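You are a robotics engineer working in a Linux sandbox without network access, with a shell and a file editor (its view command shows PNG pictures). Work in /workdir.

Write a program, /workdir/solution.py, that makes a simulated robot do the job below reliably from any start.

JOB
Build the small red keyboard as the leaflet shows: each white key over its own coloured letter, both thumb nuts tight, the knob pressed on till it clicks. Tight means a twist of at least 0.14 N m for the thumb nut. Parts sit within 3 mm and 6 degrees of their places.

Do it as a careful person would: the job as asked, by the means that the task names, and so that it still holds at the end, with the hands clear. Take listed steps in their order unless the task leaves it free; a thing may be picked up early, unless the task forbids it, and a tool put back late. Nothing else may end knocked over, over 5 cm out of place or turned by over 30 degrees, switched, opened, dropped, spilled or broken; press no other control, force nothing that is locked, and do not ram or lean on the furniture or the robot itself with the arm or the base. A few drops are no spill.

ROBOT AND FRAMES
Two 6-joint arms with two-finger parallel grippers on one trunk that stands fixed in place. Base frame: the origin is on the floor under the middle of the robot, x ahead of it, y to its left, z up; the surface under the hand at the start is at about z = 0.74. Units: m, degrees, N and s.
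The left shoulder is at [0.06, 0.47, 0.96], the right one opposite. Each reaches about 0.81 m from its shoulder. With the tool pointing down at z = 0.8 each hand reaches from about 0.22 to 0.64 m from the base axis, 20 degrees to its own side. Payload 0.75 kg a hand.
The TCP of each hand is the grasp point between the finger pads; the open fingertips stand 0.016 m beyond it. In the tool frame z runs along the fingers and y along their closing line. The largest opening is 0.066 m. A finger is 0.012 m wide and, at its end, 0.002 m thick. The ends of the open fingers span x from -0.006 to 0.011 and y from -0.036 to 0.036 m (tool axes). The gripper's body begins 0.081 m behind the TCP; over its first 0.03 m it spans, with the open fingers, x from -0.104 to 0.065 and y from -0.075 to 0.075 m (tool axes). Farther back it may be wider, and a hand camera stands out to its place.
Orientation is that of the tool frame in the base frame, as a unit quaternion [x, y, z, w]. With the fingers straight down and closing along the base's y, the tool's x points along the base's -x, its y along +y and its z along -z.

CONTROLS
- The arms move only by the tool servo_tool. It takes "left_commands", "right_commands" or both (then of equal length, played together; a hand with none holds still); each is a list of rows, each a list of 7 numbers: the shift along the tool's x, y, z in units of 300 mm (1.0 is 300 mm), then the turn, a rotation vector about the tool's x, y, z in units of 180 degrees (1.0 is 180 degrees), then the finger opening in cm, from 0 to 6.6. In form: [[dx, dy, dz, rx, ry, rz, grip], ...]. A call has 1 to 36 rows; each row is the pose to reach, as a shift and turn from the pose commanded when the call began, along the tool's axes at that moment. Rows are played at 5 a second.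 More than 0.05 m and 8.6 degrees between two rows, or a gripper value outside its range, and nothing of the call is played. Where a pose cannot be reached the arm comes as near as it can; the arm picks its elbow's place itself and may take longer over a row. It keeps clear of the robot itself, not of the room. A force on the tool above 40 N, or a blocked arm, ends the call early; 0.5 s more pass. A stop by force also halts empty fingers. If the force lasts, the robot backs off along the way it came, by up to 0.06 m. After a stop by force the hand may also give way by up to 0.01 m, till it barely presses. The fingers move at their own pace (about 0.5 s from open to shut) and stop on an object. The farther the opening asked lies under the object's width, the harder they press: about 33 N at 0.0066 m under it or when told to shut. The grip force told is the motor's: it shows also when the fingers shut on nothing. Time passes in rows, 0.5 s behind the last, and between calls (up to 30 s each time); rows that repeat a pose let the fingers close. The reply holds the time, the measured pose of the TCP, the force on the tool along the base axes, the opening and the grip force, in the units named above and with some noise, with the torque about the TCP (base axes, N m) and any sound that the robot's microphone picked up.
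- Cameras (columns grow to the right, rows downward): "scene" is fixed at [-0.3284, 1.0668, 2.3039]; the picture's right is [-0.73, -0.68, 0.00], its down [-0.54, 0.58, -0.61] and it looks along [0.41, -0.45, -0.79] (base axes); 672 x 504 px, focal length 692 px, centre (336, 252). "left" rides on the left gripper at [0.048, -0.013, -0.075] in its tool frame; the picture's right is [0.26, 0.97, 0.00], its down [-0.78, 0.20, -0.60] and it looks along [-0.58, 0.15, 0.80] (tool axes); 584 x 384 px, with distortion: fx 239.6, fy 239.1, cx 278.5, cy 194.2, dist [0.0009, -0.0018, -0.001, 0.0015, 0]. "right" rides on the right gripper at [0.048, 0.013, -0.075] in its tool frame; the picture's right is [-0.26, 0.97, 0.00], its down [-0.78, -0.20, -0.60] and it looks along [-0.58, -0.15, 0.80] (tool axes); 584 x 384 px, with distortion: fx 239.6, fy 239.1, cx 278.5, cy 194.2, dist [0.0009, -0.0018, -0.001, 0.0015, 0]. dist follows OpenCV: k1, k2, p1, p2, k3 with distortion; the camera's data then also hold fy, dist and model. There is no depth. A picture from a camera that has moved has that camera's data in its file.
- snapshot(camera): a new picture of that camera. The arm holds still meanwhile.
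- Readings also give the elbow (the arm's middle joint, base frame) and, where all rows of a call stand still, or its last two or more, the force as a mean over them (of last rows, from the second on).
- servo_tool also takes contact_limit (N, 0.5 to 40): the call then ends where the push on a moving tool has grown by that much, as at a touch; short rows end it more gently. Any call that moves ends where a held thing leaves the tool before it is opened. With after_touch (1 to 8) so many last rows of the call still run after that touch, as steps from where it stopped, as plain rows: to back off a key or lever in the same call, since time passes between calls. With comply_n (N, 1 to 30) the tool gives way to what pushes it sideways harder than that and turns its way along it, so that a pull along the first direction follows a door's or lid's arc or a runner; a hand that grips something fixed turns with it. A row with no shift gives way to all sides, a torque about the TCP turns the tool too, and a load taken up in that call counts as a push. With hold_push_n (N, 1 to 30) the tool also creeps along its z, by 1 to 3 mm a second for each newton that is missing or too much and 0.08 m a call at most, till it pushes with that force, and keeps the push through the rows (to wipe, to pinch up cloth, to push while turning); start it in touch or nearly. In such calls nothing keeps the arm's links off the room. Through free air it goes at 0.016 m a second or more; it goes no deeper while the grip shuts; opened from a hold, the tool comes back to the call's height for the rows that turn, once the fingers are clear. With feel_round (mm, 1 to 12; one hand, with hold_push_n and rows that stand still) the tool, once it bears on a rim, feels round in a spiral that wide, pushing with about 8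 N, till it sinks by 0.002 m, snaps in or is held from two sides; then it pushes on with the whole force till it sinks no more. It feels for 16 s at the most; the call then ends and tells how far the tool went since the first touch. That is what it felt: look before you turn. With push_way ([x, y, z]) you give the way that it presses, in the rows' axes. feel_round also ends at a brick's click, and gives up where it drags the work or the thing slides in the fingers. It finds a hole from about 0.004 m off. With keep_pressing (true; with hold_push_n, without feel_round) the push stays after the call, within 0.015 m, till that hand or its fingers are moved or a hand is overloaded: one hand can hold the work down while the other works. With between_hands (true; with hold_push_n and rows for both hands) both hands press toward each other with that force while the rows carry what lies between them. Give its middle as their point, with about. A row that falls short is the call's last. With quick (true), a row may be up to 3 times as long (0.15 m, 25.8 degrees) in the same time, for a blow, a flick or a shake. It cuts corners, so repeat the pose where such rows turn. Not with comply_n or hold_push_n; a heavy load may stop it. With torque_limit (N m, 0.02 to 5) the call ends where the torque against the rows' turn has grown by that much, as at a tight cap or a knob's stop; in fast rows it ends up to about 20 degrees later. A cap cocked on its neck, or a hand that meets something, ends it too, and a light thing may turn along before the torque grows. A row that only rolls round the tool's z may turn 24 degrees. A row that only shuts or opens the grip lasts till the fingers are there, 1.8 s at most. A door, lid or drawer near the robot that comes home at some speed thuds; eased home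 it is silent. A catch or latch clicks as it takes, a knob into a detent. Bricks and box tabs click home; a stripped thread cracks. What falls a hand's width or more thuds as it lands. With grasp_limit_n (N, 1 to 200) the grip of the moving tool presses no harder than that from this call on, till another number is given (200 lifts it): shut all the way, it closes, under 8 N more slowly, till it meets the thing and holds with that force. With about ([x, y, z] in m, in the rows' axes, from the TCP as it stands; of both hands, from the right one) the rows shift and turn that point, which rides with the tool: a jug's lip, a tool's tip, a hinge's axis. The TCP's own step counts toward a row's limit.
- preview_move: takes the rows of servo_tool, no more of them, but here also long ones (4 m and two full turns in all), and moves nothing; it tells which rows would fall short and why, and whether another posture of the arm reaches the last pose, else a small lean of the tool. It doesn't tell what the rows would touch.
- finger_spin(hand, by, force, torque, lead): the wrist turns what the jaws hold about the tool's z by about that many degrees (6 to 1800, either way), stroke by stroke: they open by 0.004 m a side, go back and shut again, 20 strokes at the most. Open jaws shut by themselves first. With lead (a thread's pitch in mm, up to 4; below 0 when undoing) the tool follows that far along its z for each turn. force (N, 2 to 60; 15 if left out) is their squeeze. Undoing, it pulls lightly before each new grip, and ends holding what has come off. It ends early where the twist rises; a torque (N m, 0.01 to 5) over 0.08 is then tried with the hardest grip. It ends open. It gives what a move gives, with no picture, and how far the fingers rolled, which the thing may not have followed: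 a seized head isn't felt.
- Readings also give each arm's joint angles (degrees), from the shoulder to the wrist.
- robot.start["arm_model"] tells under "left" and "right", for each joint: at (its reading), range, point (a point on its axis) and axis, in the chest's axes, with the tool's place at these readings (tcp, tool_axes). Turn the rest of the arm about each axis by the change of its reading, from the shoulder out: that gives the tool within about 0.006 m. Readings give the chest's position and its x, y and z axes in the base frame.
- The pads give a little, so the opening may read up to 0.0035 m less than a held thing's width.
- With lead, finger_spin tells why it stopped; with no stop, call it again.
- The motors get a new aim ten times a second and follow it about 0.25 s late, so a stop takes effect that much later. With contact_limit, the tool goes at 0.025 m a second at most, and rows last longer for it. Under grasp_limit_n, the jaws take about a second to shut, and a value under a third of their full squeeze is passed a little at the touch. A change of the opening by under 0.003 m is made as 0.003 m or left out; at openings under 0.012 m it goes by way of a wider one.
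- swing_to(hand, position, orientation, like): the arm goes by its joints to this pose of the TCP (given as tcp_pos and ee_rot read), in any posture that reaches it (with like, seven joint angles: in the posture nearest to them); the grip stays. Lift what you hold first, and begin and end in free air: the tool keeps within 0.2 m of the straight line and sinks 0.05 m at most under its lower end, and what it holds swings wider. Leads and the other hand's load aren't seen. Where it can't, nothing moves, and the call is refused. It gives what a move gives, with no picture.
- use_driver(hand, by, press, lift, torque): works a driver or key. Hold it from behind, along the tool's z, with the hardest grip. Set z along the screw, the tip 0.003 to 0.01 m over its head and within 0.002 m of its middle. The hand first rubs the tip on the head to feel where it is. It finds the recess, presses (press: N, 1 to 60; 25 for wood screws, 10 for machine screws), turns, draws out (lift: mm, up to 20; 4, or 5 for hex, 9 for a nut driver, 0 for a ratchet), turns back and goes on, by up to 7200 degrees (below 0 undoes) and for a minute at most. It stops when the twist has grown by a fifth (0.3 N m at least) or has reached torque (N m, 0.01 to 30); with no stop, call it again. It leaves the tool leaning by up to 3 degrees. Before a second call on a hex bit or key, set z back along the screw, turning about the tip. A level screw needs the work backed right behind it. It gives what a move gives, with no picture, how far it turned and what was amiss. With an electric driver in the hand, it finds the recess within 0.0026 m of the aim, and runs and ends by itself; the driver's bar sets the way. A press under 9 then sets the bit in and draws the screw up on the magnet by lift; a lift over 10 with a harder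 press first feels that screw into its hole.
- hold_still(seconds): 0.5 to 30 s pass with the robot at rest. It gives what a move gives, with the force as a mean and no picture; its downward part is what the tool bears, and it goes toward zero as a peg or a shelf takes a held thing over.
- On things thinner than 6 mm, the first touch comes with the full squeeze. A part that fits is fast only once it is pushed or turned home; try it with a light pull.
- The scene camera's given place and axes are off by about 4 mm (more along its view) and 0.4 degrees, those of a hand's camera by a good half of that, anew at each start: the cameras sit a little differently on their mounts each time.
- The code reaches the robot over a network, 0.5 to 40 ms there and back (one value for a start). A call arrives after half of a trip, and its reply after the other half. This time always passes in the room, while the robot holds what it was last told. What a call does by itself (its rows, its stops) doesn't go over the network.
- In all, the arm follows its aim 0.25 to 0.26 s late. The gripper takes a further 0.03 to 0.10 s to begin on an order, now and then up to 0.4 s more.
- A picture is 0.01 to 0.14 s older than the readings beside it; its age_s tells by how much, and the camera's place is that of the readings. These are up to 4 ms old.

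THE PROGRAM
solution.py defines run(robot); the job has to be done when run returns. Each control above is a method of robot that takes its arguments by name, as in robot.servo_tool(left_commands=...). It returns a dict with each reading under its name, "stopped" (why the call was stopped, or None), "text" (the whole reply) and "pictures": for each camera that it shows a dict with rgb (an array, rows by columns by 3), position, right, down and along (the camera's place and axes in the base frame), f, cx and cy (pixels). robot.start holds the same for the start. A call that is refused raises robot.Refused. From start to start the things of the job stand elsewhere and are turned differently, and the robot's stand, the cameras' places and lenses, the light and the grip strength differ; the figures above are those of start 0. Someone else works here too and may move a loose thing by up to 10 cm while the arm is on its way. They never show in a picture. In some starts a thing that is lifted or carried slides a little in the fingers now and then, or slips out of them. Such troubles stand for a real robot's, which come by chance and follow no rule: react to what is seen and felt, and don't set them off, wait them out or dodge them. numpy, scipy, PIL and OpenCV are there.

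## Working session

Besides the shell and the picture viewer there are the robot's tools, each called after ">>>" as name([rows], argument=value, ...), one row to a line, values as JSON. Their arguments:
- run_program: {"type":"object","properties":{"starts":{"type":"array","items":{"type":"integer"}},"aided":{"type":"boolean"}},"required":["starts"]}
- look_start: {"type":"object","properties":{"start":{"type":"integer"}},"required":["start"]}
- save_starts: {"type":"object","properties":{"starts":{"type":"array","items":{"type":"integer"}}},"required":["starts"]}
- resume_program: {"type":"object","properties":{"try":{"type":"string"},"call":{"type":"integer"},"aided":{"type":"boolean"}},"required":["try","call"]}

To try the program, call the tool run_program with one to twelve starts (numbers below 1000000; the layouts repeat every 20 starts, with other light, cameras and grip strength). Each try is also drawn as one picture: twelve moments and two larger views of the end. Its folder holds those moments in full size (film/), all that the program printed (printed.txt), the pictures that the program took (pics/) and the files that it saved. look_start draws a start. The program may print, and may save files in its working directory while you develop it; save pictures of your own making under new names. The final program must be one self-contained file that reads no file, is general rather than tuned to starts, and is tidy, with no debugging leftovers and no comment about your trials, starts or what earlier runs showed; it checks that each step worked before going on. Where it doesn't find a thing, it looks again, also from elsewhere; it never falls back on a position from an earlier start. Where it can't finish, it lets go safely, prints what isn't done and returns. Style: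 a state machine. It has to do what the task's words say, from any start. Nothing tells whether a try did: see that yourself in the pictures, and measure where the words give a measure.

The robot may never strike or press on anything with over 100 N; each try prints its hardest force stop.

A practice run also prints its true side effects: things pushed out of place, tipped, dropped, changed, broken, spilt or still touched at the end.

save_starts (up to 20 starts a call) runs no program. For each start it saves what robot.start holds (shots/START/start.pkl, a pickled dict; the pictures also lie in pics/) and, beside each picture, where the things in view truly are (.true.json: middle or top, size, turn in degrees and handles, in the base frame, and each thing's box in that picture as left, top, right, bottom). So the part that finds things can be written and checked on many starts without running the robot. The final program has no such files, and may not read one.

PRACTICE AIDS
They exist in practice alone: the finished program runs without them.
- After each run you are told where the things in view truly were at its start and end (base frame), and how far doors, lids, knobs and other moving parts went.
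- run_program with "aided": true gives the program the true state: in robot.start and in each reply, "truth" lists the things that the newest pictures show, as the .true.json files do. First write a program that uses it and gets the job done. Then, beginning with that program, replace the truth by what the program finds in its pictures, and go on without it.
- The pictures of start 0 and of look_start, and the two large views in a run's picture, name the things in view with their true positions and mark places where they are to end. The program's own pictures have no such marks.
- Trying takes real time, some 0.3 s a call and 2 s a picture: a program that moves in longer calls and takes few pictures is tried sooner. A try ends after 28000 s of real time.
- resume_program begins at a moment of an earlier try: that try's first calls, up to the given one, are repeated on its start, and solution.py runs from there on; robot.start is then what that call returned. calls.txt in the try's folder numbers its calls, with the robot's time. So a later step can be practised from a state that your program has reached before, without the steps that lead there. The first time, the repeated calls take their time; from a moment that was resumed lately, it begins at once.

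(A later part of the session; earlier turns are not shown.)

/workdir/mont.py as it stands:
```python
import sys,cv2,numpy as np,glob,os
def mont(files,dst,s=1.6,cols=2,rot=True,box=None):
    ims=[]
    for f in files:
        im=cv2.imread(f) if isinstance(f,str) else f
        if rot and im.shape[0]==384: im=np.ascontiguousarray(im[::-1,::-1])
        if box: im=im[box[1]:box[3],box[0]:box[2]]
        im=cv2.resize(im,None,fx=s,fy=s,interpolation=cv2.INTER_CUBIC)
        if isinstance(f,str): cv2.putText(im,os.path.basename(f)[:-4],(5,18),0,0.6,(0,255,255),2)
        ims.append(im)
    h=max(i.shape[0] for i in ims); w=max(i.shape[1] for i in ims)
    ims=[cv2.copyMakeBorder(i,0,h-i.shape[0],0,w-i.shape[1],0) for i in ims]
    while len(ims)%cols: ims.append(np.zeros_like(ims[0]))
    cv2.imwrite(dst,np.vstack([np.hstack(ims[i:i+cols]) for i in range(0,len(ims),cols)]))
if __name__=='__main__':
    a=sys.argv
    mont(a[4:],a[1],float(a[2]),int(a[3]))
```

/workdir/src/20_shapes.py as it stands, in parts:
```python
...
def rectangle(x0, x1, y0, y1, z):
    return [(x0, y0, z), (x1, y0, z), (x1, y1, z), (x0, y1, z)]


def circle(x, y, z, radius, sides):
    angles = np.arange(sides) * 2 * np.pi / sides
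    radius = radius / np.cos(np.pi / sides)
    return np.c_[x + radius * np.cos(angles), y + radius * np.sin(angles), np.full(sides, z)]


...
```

```bash
cd /workdir; cat t_case.py t_keys.py cal0.py | head -220; ls runs/* | head -40
```

```text
from dev import *
L=pickle.load(open('runs/003_start0/log.pkl','rb')); S=[e for e in L if e['kind']=='snap'][:31]
C,Ts=pickle.load(open('frame.pkl','rb'))
NOTES=['C','D','E','F','G','A','B',"C'"]
def make(p,key):
    bed=15.5; ps=[box(-p['bx'],p['bx'],p['bf'],p['bb'],p['z0'],p['bz'],'lacquer'),
      box(-p['ix']+0.01,p['ix']-0.01,p['lb'],p['pf'],14,bed,'felt',edges=None),
      box(-p['ix'],p['ix'],p['lf'],p['lb'],14,p['lz'],'lacquer'),
      box(-p['ix'],p['ix'],p['pf'],p['pb'],14,p['pz'],'lacquer'),
      box(-p['ox'],-p['ix'],p['cf'],p['cb'],p['bz'],p['cz'],'walnut'),box(p['ix'],p['ox'],p['cf'],p['cb'],p['bz'],p['cz'],'walnut')]
    ps+=[spot(p['dx']+(i-3.5)*p['pitch'],-73.5,bed,p['dr'],n) for i,n in enumerate(NOTES)]
    ps+=[spot(p['gx']+i*p['gp'],p['gy']+j*p['gq'],p['gz'],p['gr'],'hole',6) for i in range(10) for j in range(6)]
    return Body(ps)
par=dict(bx=120,bf=-97.5,bb=97.5,z0=0,bz=15,ix=95,lb=-89,lf=-96,lz=22,pf=49.5,pb=96,pz=35.5,ox=119.5,cf=-96,cb=96,cz=35.5,dx=0,pitch=23.5,dr=8.8,gx=-83.5,gp=5,gy=62,gq=5,gz=35.5,gr=1.2)
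pics=[]
for e,T in zip(S,Ts):
    cam=inverse(mm(C))@mm(T); tool=cam@inverse(read_camera(e['pic']))@read_tool(e['r'],'left')
    pics.append(Picture(e['pic'],cam,[(finger_blocks(e['r']['left_finger_gap']*1000),tool)]))
items=[dict(pics=pics,T=shift(0.6),prior=stiffness(3,1),key=0)]
t=time.time(); par=param_fit(make,par,items,10); print(time.time()-t,tw(items[0]['T']))
b=make(par,0); T=items[0]['T']
sheet([draw(pics[i],[(b,T)],s=1.6) for i in (3,5,13,28)])
pickle.dump((par,T),open('casefit.pkl','wb'))
from dev import *
NOTES=['C','D','E','F','G','A','B',"C'"]
par=dict(hw=11,hl=47,h=20,dy=-50,dr=8,hy=57.5,hs=2)
T0={'C':(-11,1.6),'D':(-6.4,6.4),'E':(-1.6,11),'F':(-11,1),'G':(-7.7,4.4),'A':(-4.4,7.7),'B':(-1,11)}
for n,(a,b) in T0.items(): par[n+'0']=a; par[n+'1']=b; par[n+'h']=(a+b)/2
par.update(bw=6,bh=20,bt=31.5,btw=4.8,bty=22,btf=-36,bby=22,bbw=6,bbf=-42.5,bhy=32.5,bhs=2,rw=11,rh=14,rhx=107.5,rhr=3.2)
def make(p,n):
    if n=='black':
        return Body([box(-p['bw'],p['bw'],-42.5,42.5,0,p['bh'],'ebony'),Piece(rectangle(-p['bbw'],p['bbw'],p['bbf'],p['bby'],p['bh']),rectangle(-p['btw'],p['btw'],p['btf'],p['bty'],p['bt']),'ebony'),square_spot(0,p['bhy'],p['bh'],p['bhs'],'hole')])
    if n=='rail':
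        return Body([box(-119,119,-p['rw'],p['rw'],0,p['rh'],'walnut')]+[spot(s*p['rhx'],0,p['rh'],p['rhr'],'hole',12) for s in (1,-1)])
    a,b,h=(p[n+'0'],p[n+'1'],p[n+'h']) if n!="C'" else (-p['hw'],p['hw'],0)
    return Body([box(-p['hw'],p['hw'],-67.5,-67.5+p['hl'],0,p['h'],'ivory'),box(a,b,-67.5+p['hl'],67.5,0,p['h'],'ivory'),spot(0,p['dy'],p['h'],p['dr'],n),square_spot(h,p['hy'],p['h'],p['hs'],'hole')])
def truth_pose(t): return shift(t['centre'][0]*1000,t['centre'][1]*1000,746)@turn(Z,t['yaw'])
if __name__=='__main__':
    L=pickle.load(open('runs/005_start8/log.pkl','rb')); S=[e for e in L if e['kind']=='snap']
    W={'G':(417,618,-84),'C':(425,536,-84),'B':(434,455,-84),'E':(442,373,-84),'A':(380,13,-94),'D':(444,-82,-89)}
    th=[(n,shift(x,y,746)@turn(Z,a)) for n,(x,y,a) in W.items()]+[('black',shift(x,y,746)@turn(Z,a)) for x,y,a in [(421,577,-84),(429,496,-84),(438,414,-84),(444,-33,-89),(446,-181,-89)]]+[('rail',shift(302,532,746)@turn(Z,98))]
    B={n:make(par,n) for n,_ in th}; allb=Body([p.moved(T) for n,T in th for p in B[n].pieces])
    def pic(e,roll):
        tool=read_tool(e['r'],e['side']); t2=tool@turn(Z,roll)
        return Picture(e['pic'],t2@inverse(tool)@read_camera(e['pic']),[(finger_blocks(e['r'][e['side']+'_finger_gap']*1000),t2)])
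    rolls={}
    for side,ids in (('right',[0,10]),('left',[24,26])):
        r=[(fit([pic(S[i],roll) for i in ids],allb,np.eye(4),stiffness(1000,.05),reach=8).score,roll) for roll in range(-6,7,1)]
        rolls[side]=max(r)[1]; print(side,np.round(r,2)[:,0],rolls)
    items=[];ims=[]
    for i,e in enumerate(S):
        if e['tag'] in('grip','shaft','side'): continue
        p=pic(e,rolls[e['side']]); c=apply(p.camera,[0,0,150])
        f=fit([p],Body([q.moved(shift(*-c)) for q in allb.pieces]),shift(*c),stiffness(4,1),reach=12); G=f.pose@shift(*-c)
        for k,(n,T) in enumerate(th):
            oth=[(B[m],G@U) for j,(m,U) in enumerate(th) if j!=k]
            if np.linalg.norm(T[:3,3]-p.eye)>230: continue
            g=fit([p],B[n],G@T,stiffness(2,1),oth,reach=5)
            if g.extent>25 and g.score>0.45: items.append(dict(pics=[p],T=g.pose,prior=stiffness(3,1),key=n,others=oth,i=i))
    print([(it['i'],it['key']) for it in items])
    par=param_fit(make,par,items,10)
    pickle.dump(par,open('keyfit.pkl','wb'))
    sheet([draw([it for it in items if it['i']==i][0]['pics'][0],[(make(par,it['key']),it['T']) for it in items if it['i']==i],s=1.6) for i in (9,10,26,31)])
from kin0 import *
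from sfm import camT
from scipy.optimize import least_squares
L=pickle.load(open('runs/003_start0/log.pkl','rb'))
S=[e for e in L if e['kind']=='snap']
C,Ts=pickle.load(open('frame.pkl','rb'))
ch=Chain(L[0]['r'],'left')
Ms=[inv(readT(e['r'],'left'))@camT(e['pic']) for e in S]
M=pose(Rot.from_matrix([m[:3,:3] for m in Ms]).mean().as_matrix(),np.mean([m[:3,3] for m in Ms],0)); print(M)
Q=[ch.ik(camT(e['pic'])@inv(M),readq(e['r'],'left')) for e in S]
Tc=[inv(C)@T for T in Ts]
def tw(x): return pose(rod(x[3:6]),x[:3])
def grav(q):
    T,J=ch.fk(q,True); out=[]
    com=T[:3,3]-0.12*T[:3,2]-0.015*T[:3,0]
    for j in range(6):
        v=J[:3,j]+np.cross(J[3:,j],com-T[:3,3]); out.append(-v[2])
    return np.array(out)
G=[grav(q) for q in Q]
def res(x,mode):
    W=pose(Rz(-93),[0.418,0.274,0.74])@tw(x[:6]); out=[]
    for q,T,g in zip(Q,Tc,G):
        dq=x[6:12]+(x[18:24]*g if mode>0 else 0)+(x[25:31]*np.tanh(g/0.01) if mode>1 else 0)
        T=T.copy(); T[:3,3]*=1+x[24]
        E=inv(ch.fk(q+dq)@M@tw(x[12:18]))@W@T
        out.append(np.r_[E[:3,3]*1000/0.3,np.degrees(rvec(E[:3,:3]))/0.08])
    return np.r_[np.ravel(out),x[:3]/.0005,x[3:6]/np.radians([.3,.3,.4]),x[6:12]/.05,x[12:15]/.002,x[15:18]/.004,x[18:24]/0.1,x[24]/.01,x[25:31]/0.02]
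for mode in range(3):
    s=least_squares(res,np.zeros(31),args=(mode,),loss='soft_l1'); x=s.x; r=s.fun[:6*len(Q)].reshape(-1,6)
    print('rms',np.sqrt((r**2).mean(0))*([.3]*3+[.08]*3))
    print('case',x[:3]*1000,np.degrees(x[3:6]),'dq',np.degrees(x[6:12]),'\nmount',x[12:15]*1000,np.degrees(x[15:18]),'sag',np.degrees(x[18:24]),'scale',x[24],'play',np.degrees(x[25:]))
runs/002_start0:
calls.txt
film
film.png
log.pkl
pics
printed.txt
solution.py

runs/003_start0:
calls.txt
film
film.png
log.pkl
pics
printed.txt
solution.py

runs/005_start8:
calls.txt
film
film.png
log.pkl
pics
printed.txt
solution.py
```

View /workdir/start0/pics/000_scene.png

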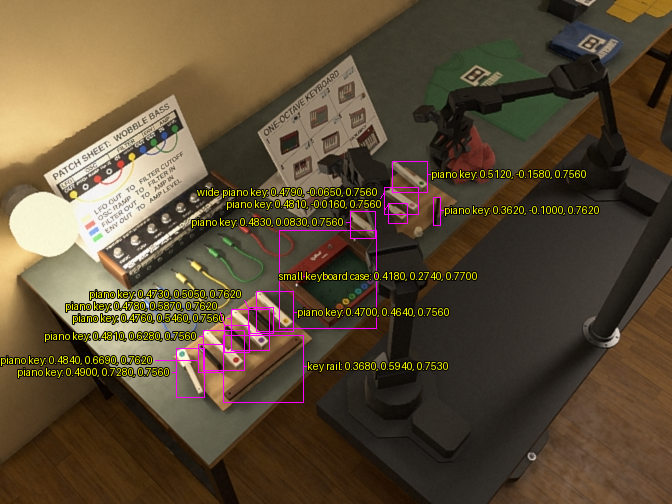

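```bash
cd /workdir; cat > lay.py <<'EOF'
import pickle,json,glob,numpy as np,cv2
def things(n):
    out={}
    for f in glob.glob(f'shots/{n}/pics/*.true.json'):
        d=json.load(open(f))
        if isinstance(d,dict): d=d.get('things',d)
        for t in d:
            out[(t['name'],tuple(t['centre']))]=t
    return list(out.values())
if __name__=='__main__':
    print(json.dumps(things(0)[:2]))
    ims=[]
    for n in range(20):
        im=np.full((240,560,3),40,np.uint8)
        P=lambda x,y:(int((820-y)*0.46),int((660-x)*0.46))
        for t in things(n):
            c=np.array(t['centre'])*1000; s=np.array(t['size'])*1000; a=np.radians(t['yaw']); R=np.array([[np.cos(a),-np.sin(a)],[np.sin(a),np.cos(a)]])
            pts=np.array([P(*(c[:2]+R@(np.array(k)*s[:2]/2))) for k in [(-1,-1),(1,-1),(1,1),(-1,1)]])
            col=(0,0,200) if 'case' in t['name'] else (255,255,255) if s[1]>100 and 'key' in t['name'] and 'rail' not in t['name'] else (0,200,255) if 'nut' in t['name'] else (255,0,255) if 'knob' in t['name'] else (40,100,160) if 'rail' in t['name'] else (255,150,0)
            cv2.polylines(im,[pts],True,col,1,cv2.LINE_AA)
            if 'piano' in t['name']: cv2.circle(im,P(*(c[:2]+R@[0,-s[1]*.38])),2,col,-1)
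        for sg in (1,-1): cv2.circle(im,P(60,470*sg),int(597*.46),(0,120,0),1)
        cv2.putText(im,str(n),(5,20),0,.7,(0,255,255),2); cv2.rectangle(im,(0,0),(559,239),(90,90,90),1)
        ims.append(im)
    ims.append(np.zeros_like(ims[0]))
    cv2.imwrite('v/a.png',np.vstack([np.hstack(ims[i:i+3]) for i in range(0,21,3)]))
EOF
python lay.py
```

```text
[{"name": "small keyboard case", "centre": [0.418, 0.274, 0.77], "size": [0.24, 0.195, 0.06], "yaw": -93.0, "tilt": 0, "foot_top_z": [0.74, 0.799], "box": [187, 6, 379, 185]}, {"name": "piano key", "centre": [0.481, 0.628, 0.756], "size": [0.022, 0.135, 0.02], "yaw": -94.0, "tilt": 0, "foot_top_z": [0.746, 0.766], "box": [432, 146, 489, 206]}]
```

View /workdir/v/a.png

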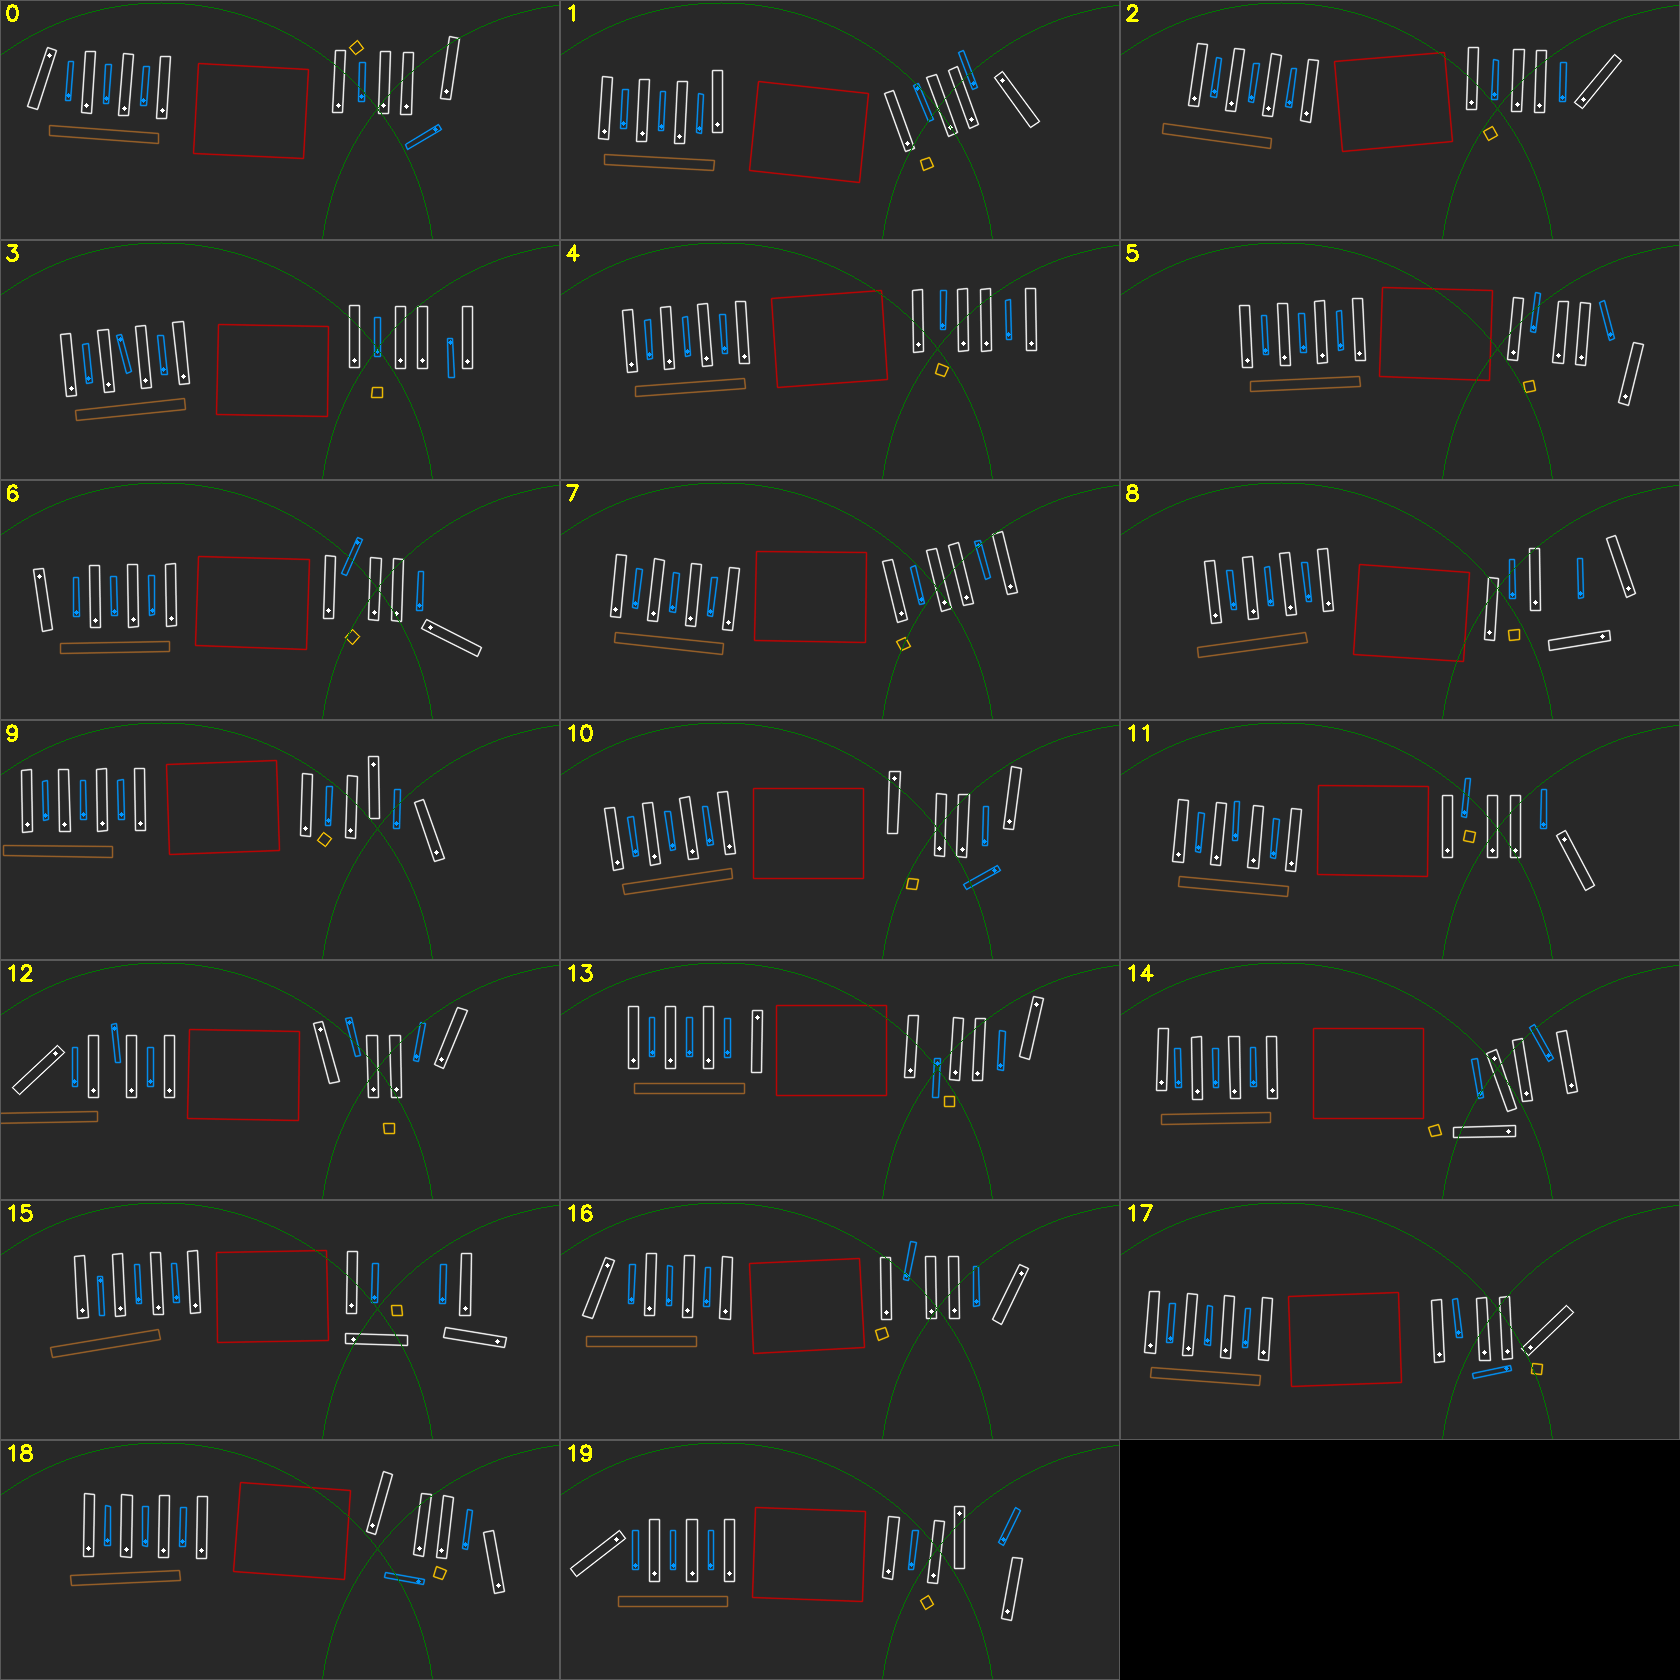

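```bash
cd /workdir; python - <<'EOF'
from mont import mont
import glob
fs=[glob.glob(f'shots/{n}/pics/*left.png')[0] for n in list(range(20))+[20,28,32,48]]
mont(fs,'v/a.png',0.75,4)
fs=[glob.glob(f'shots/{n}/pics/*right.png')[0] for n in list(range(20))+[20,28,32,48]]
mont(fs,'v/b.png',0.75,4)
EOF
```

```text
(no output)
```

View /workdir/v/a.png

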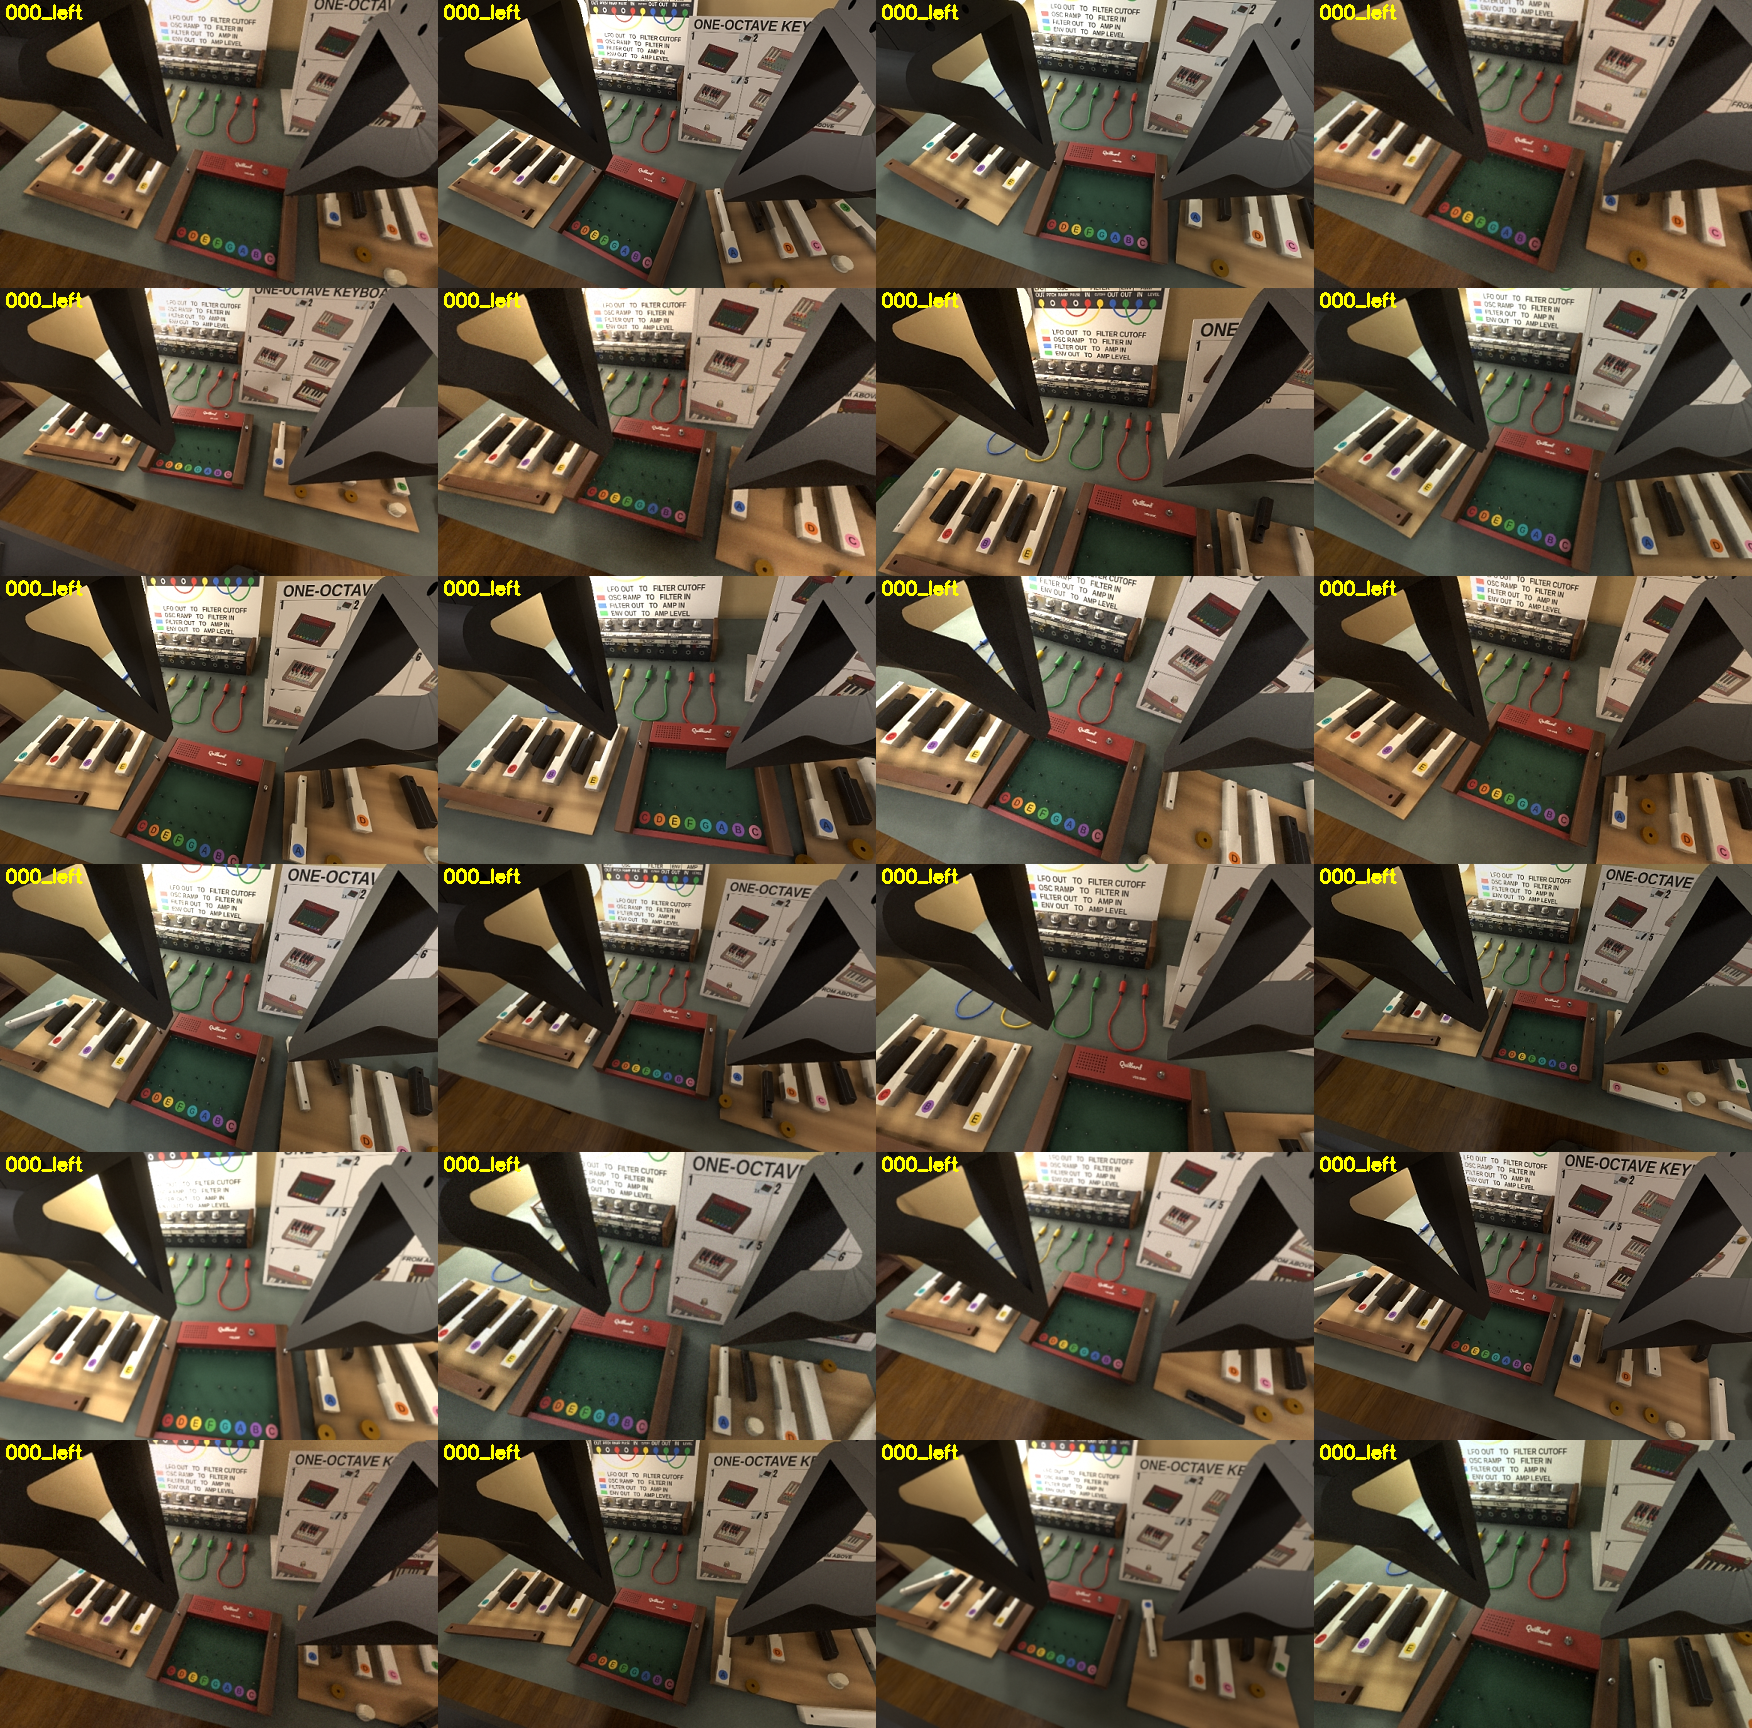

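View /workdir/v/b.png

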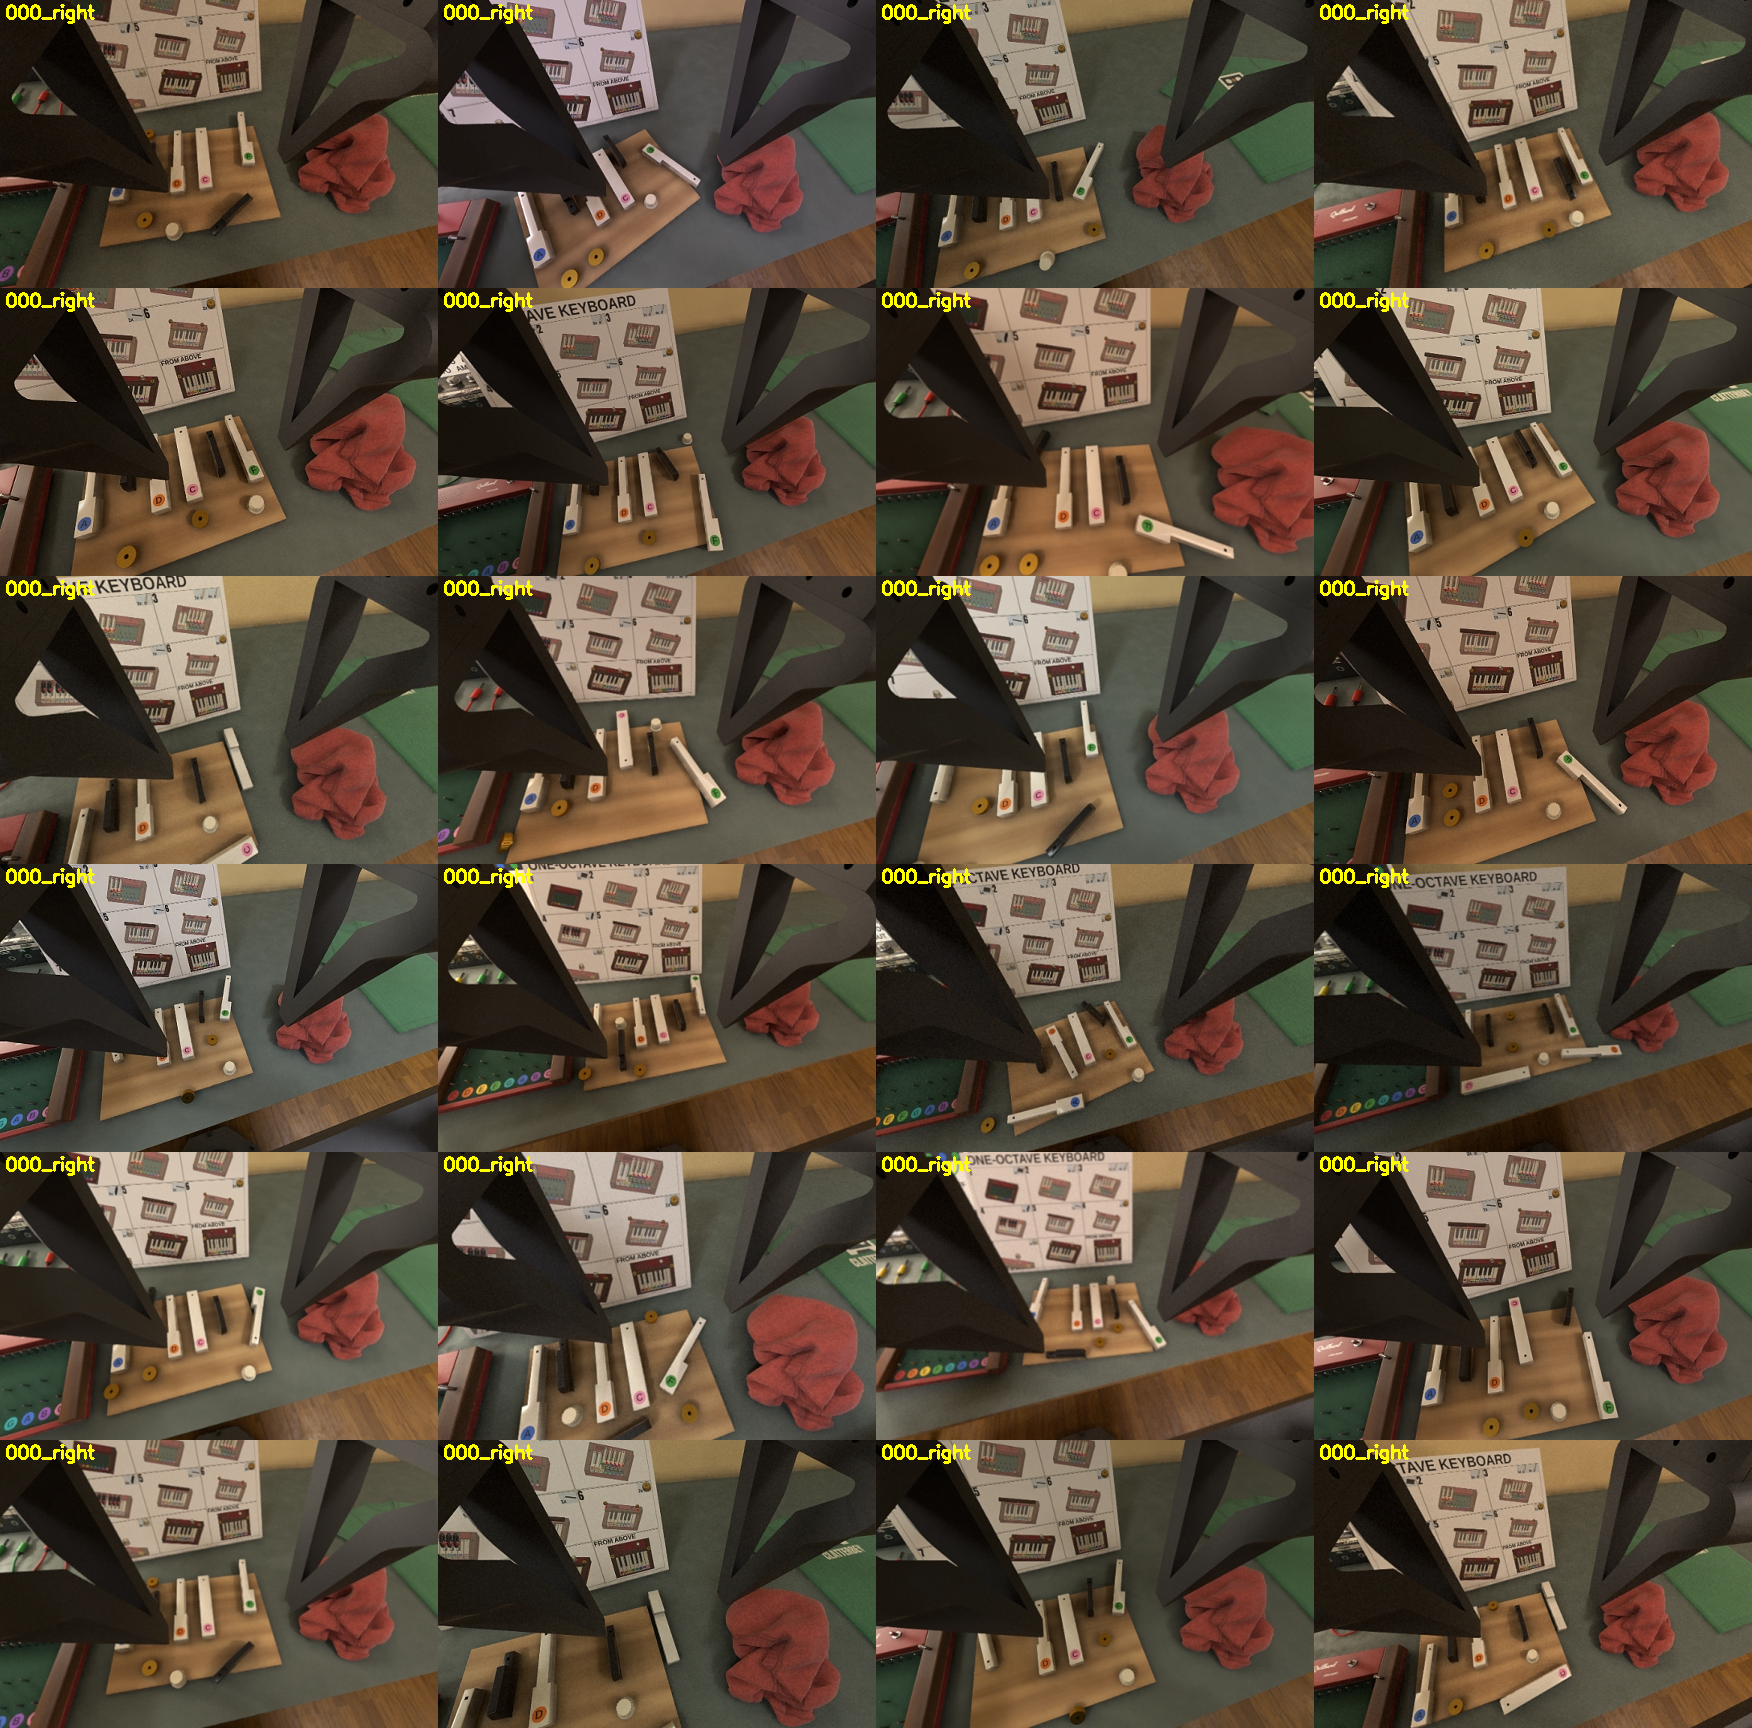

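```bash
cd /workdir; python - <<'EOF'
from dev import *
L=pickle.load(open('runs/005_start8/log.pkl','rb')); S=[e for e in L if e['kind']=='snap']
print([(i,e['tag']) for i,e in enumerate(S)])
print({k:v for k,v in S[0]['pic'].items() if k!='rgb'})
print({k:v for k,v in S[0]['r'].items() if k not in('text','truth','pictures') and not k.startswith('left')})
ims=[]
for i,e in enumerate(S):
    if e['tag'] in('knob','nut','shaft'):
        im=e['pic']['rgb'][::-1,::-1,::-1]; im=((im/255)**0.7*255).astype('u1')
        ims.append(np.ascontiguousarray(im[200:370,190:420]))
mont(ims,'v/a.png',2.6,3,rot=False)
EOF
```

```text
[(0, 'board'), (1, 'side'), (2, 'side'), (3, 'side'), (4, 'side'), (5, 'side'), (6, 'black'), (7, 'black'), (8, 'black'), (9, 'black'), (10, 'black'), (11, 'knob'), (12, 'knob'), (13, 'knob'), (14, 'nut'), (15, 'nut'), (16, 'nut'), (17, 'grip'), (18, 'grip'), (19, 'grip'), (20, 'grip'), (21, 'grip'), (22, 'grip'), (23, 'grip'), (24, 'lb'), (25, 'lb'), (26, 'lb'), (27, 'lb'), (28, 'lb'), (29, 'lb'), (30, 'lb'), (31, 'lb'), (32, 'lb'), (33, 'lb'), (34, 'lb'), (35, 'shaft'), (36, 'shaft'), (37, 'shaft')]
{'position': array([ 0.39, -0.09,  1.  ]), 'right': array([ 0.25,  0.97, -0.05]), 'down': array([ 0.87, -0.2 ,  0.45]), 'along': array([ 0.43, -0.16, -0.89]), 'f': 239.6, 'cx': 278.5, 'cy': 194.2, 'fy': 239.1, 'dist': array([ 0., -0., -0.,  0.,  0.]), 'model': 'radial', 'age_s': 0.028}
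{'stopped': None, 'time_s': 1.9, 'right_tcp_pos': [0.4231, -0.1077, 0.9139], 'right_ee_rot': [-0.001, 0.996, -0.002, -0.086], 'right_ft_force': [-10.9, -10.5, -2.1], 'right_mean force': [-9.43, -9.46, -1.77], 'right_wrist_torque': [0.04, -0.12, 0.08], 'right_finger_gap': 0.0659, 'right_grip_force': 0.1, 'right_joint angles': [42.4, 40.7, 0.0, 56.6, 6.5, 90.3, 41.8], 'right_elbow': [0.2379, -0.3081, 1.1491], "right joints allow a turn about the tool's z of": [130.0, -210.0], 'chest position': [-0.0, 0.0001, 0.9599], 'chest axes': [[1.0, 0.0, 0.0], [0.0, 1.0, 0.0], [0.0, 0.0, 1.0]]}
```

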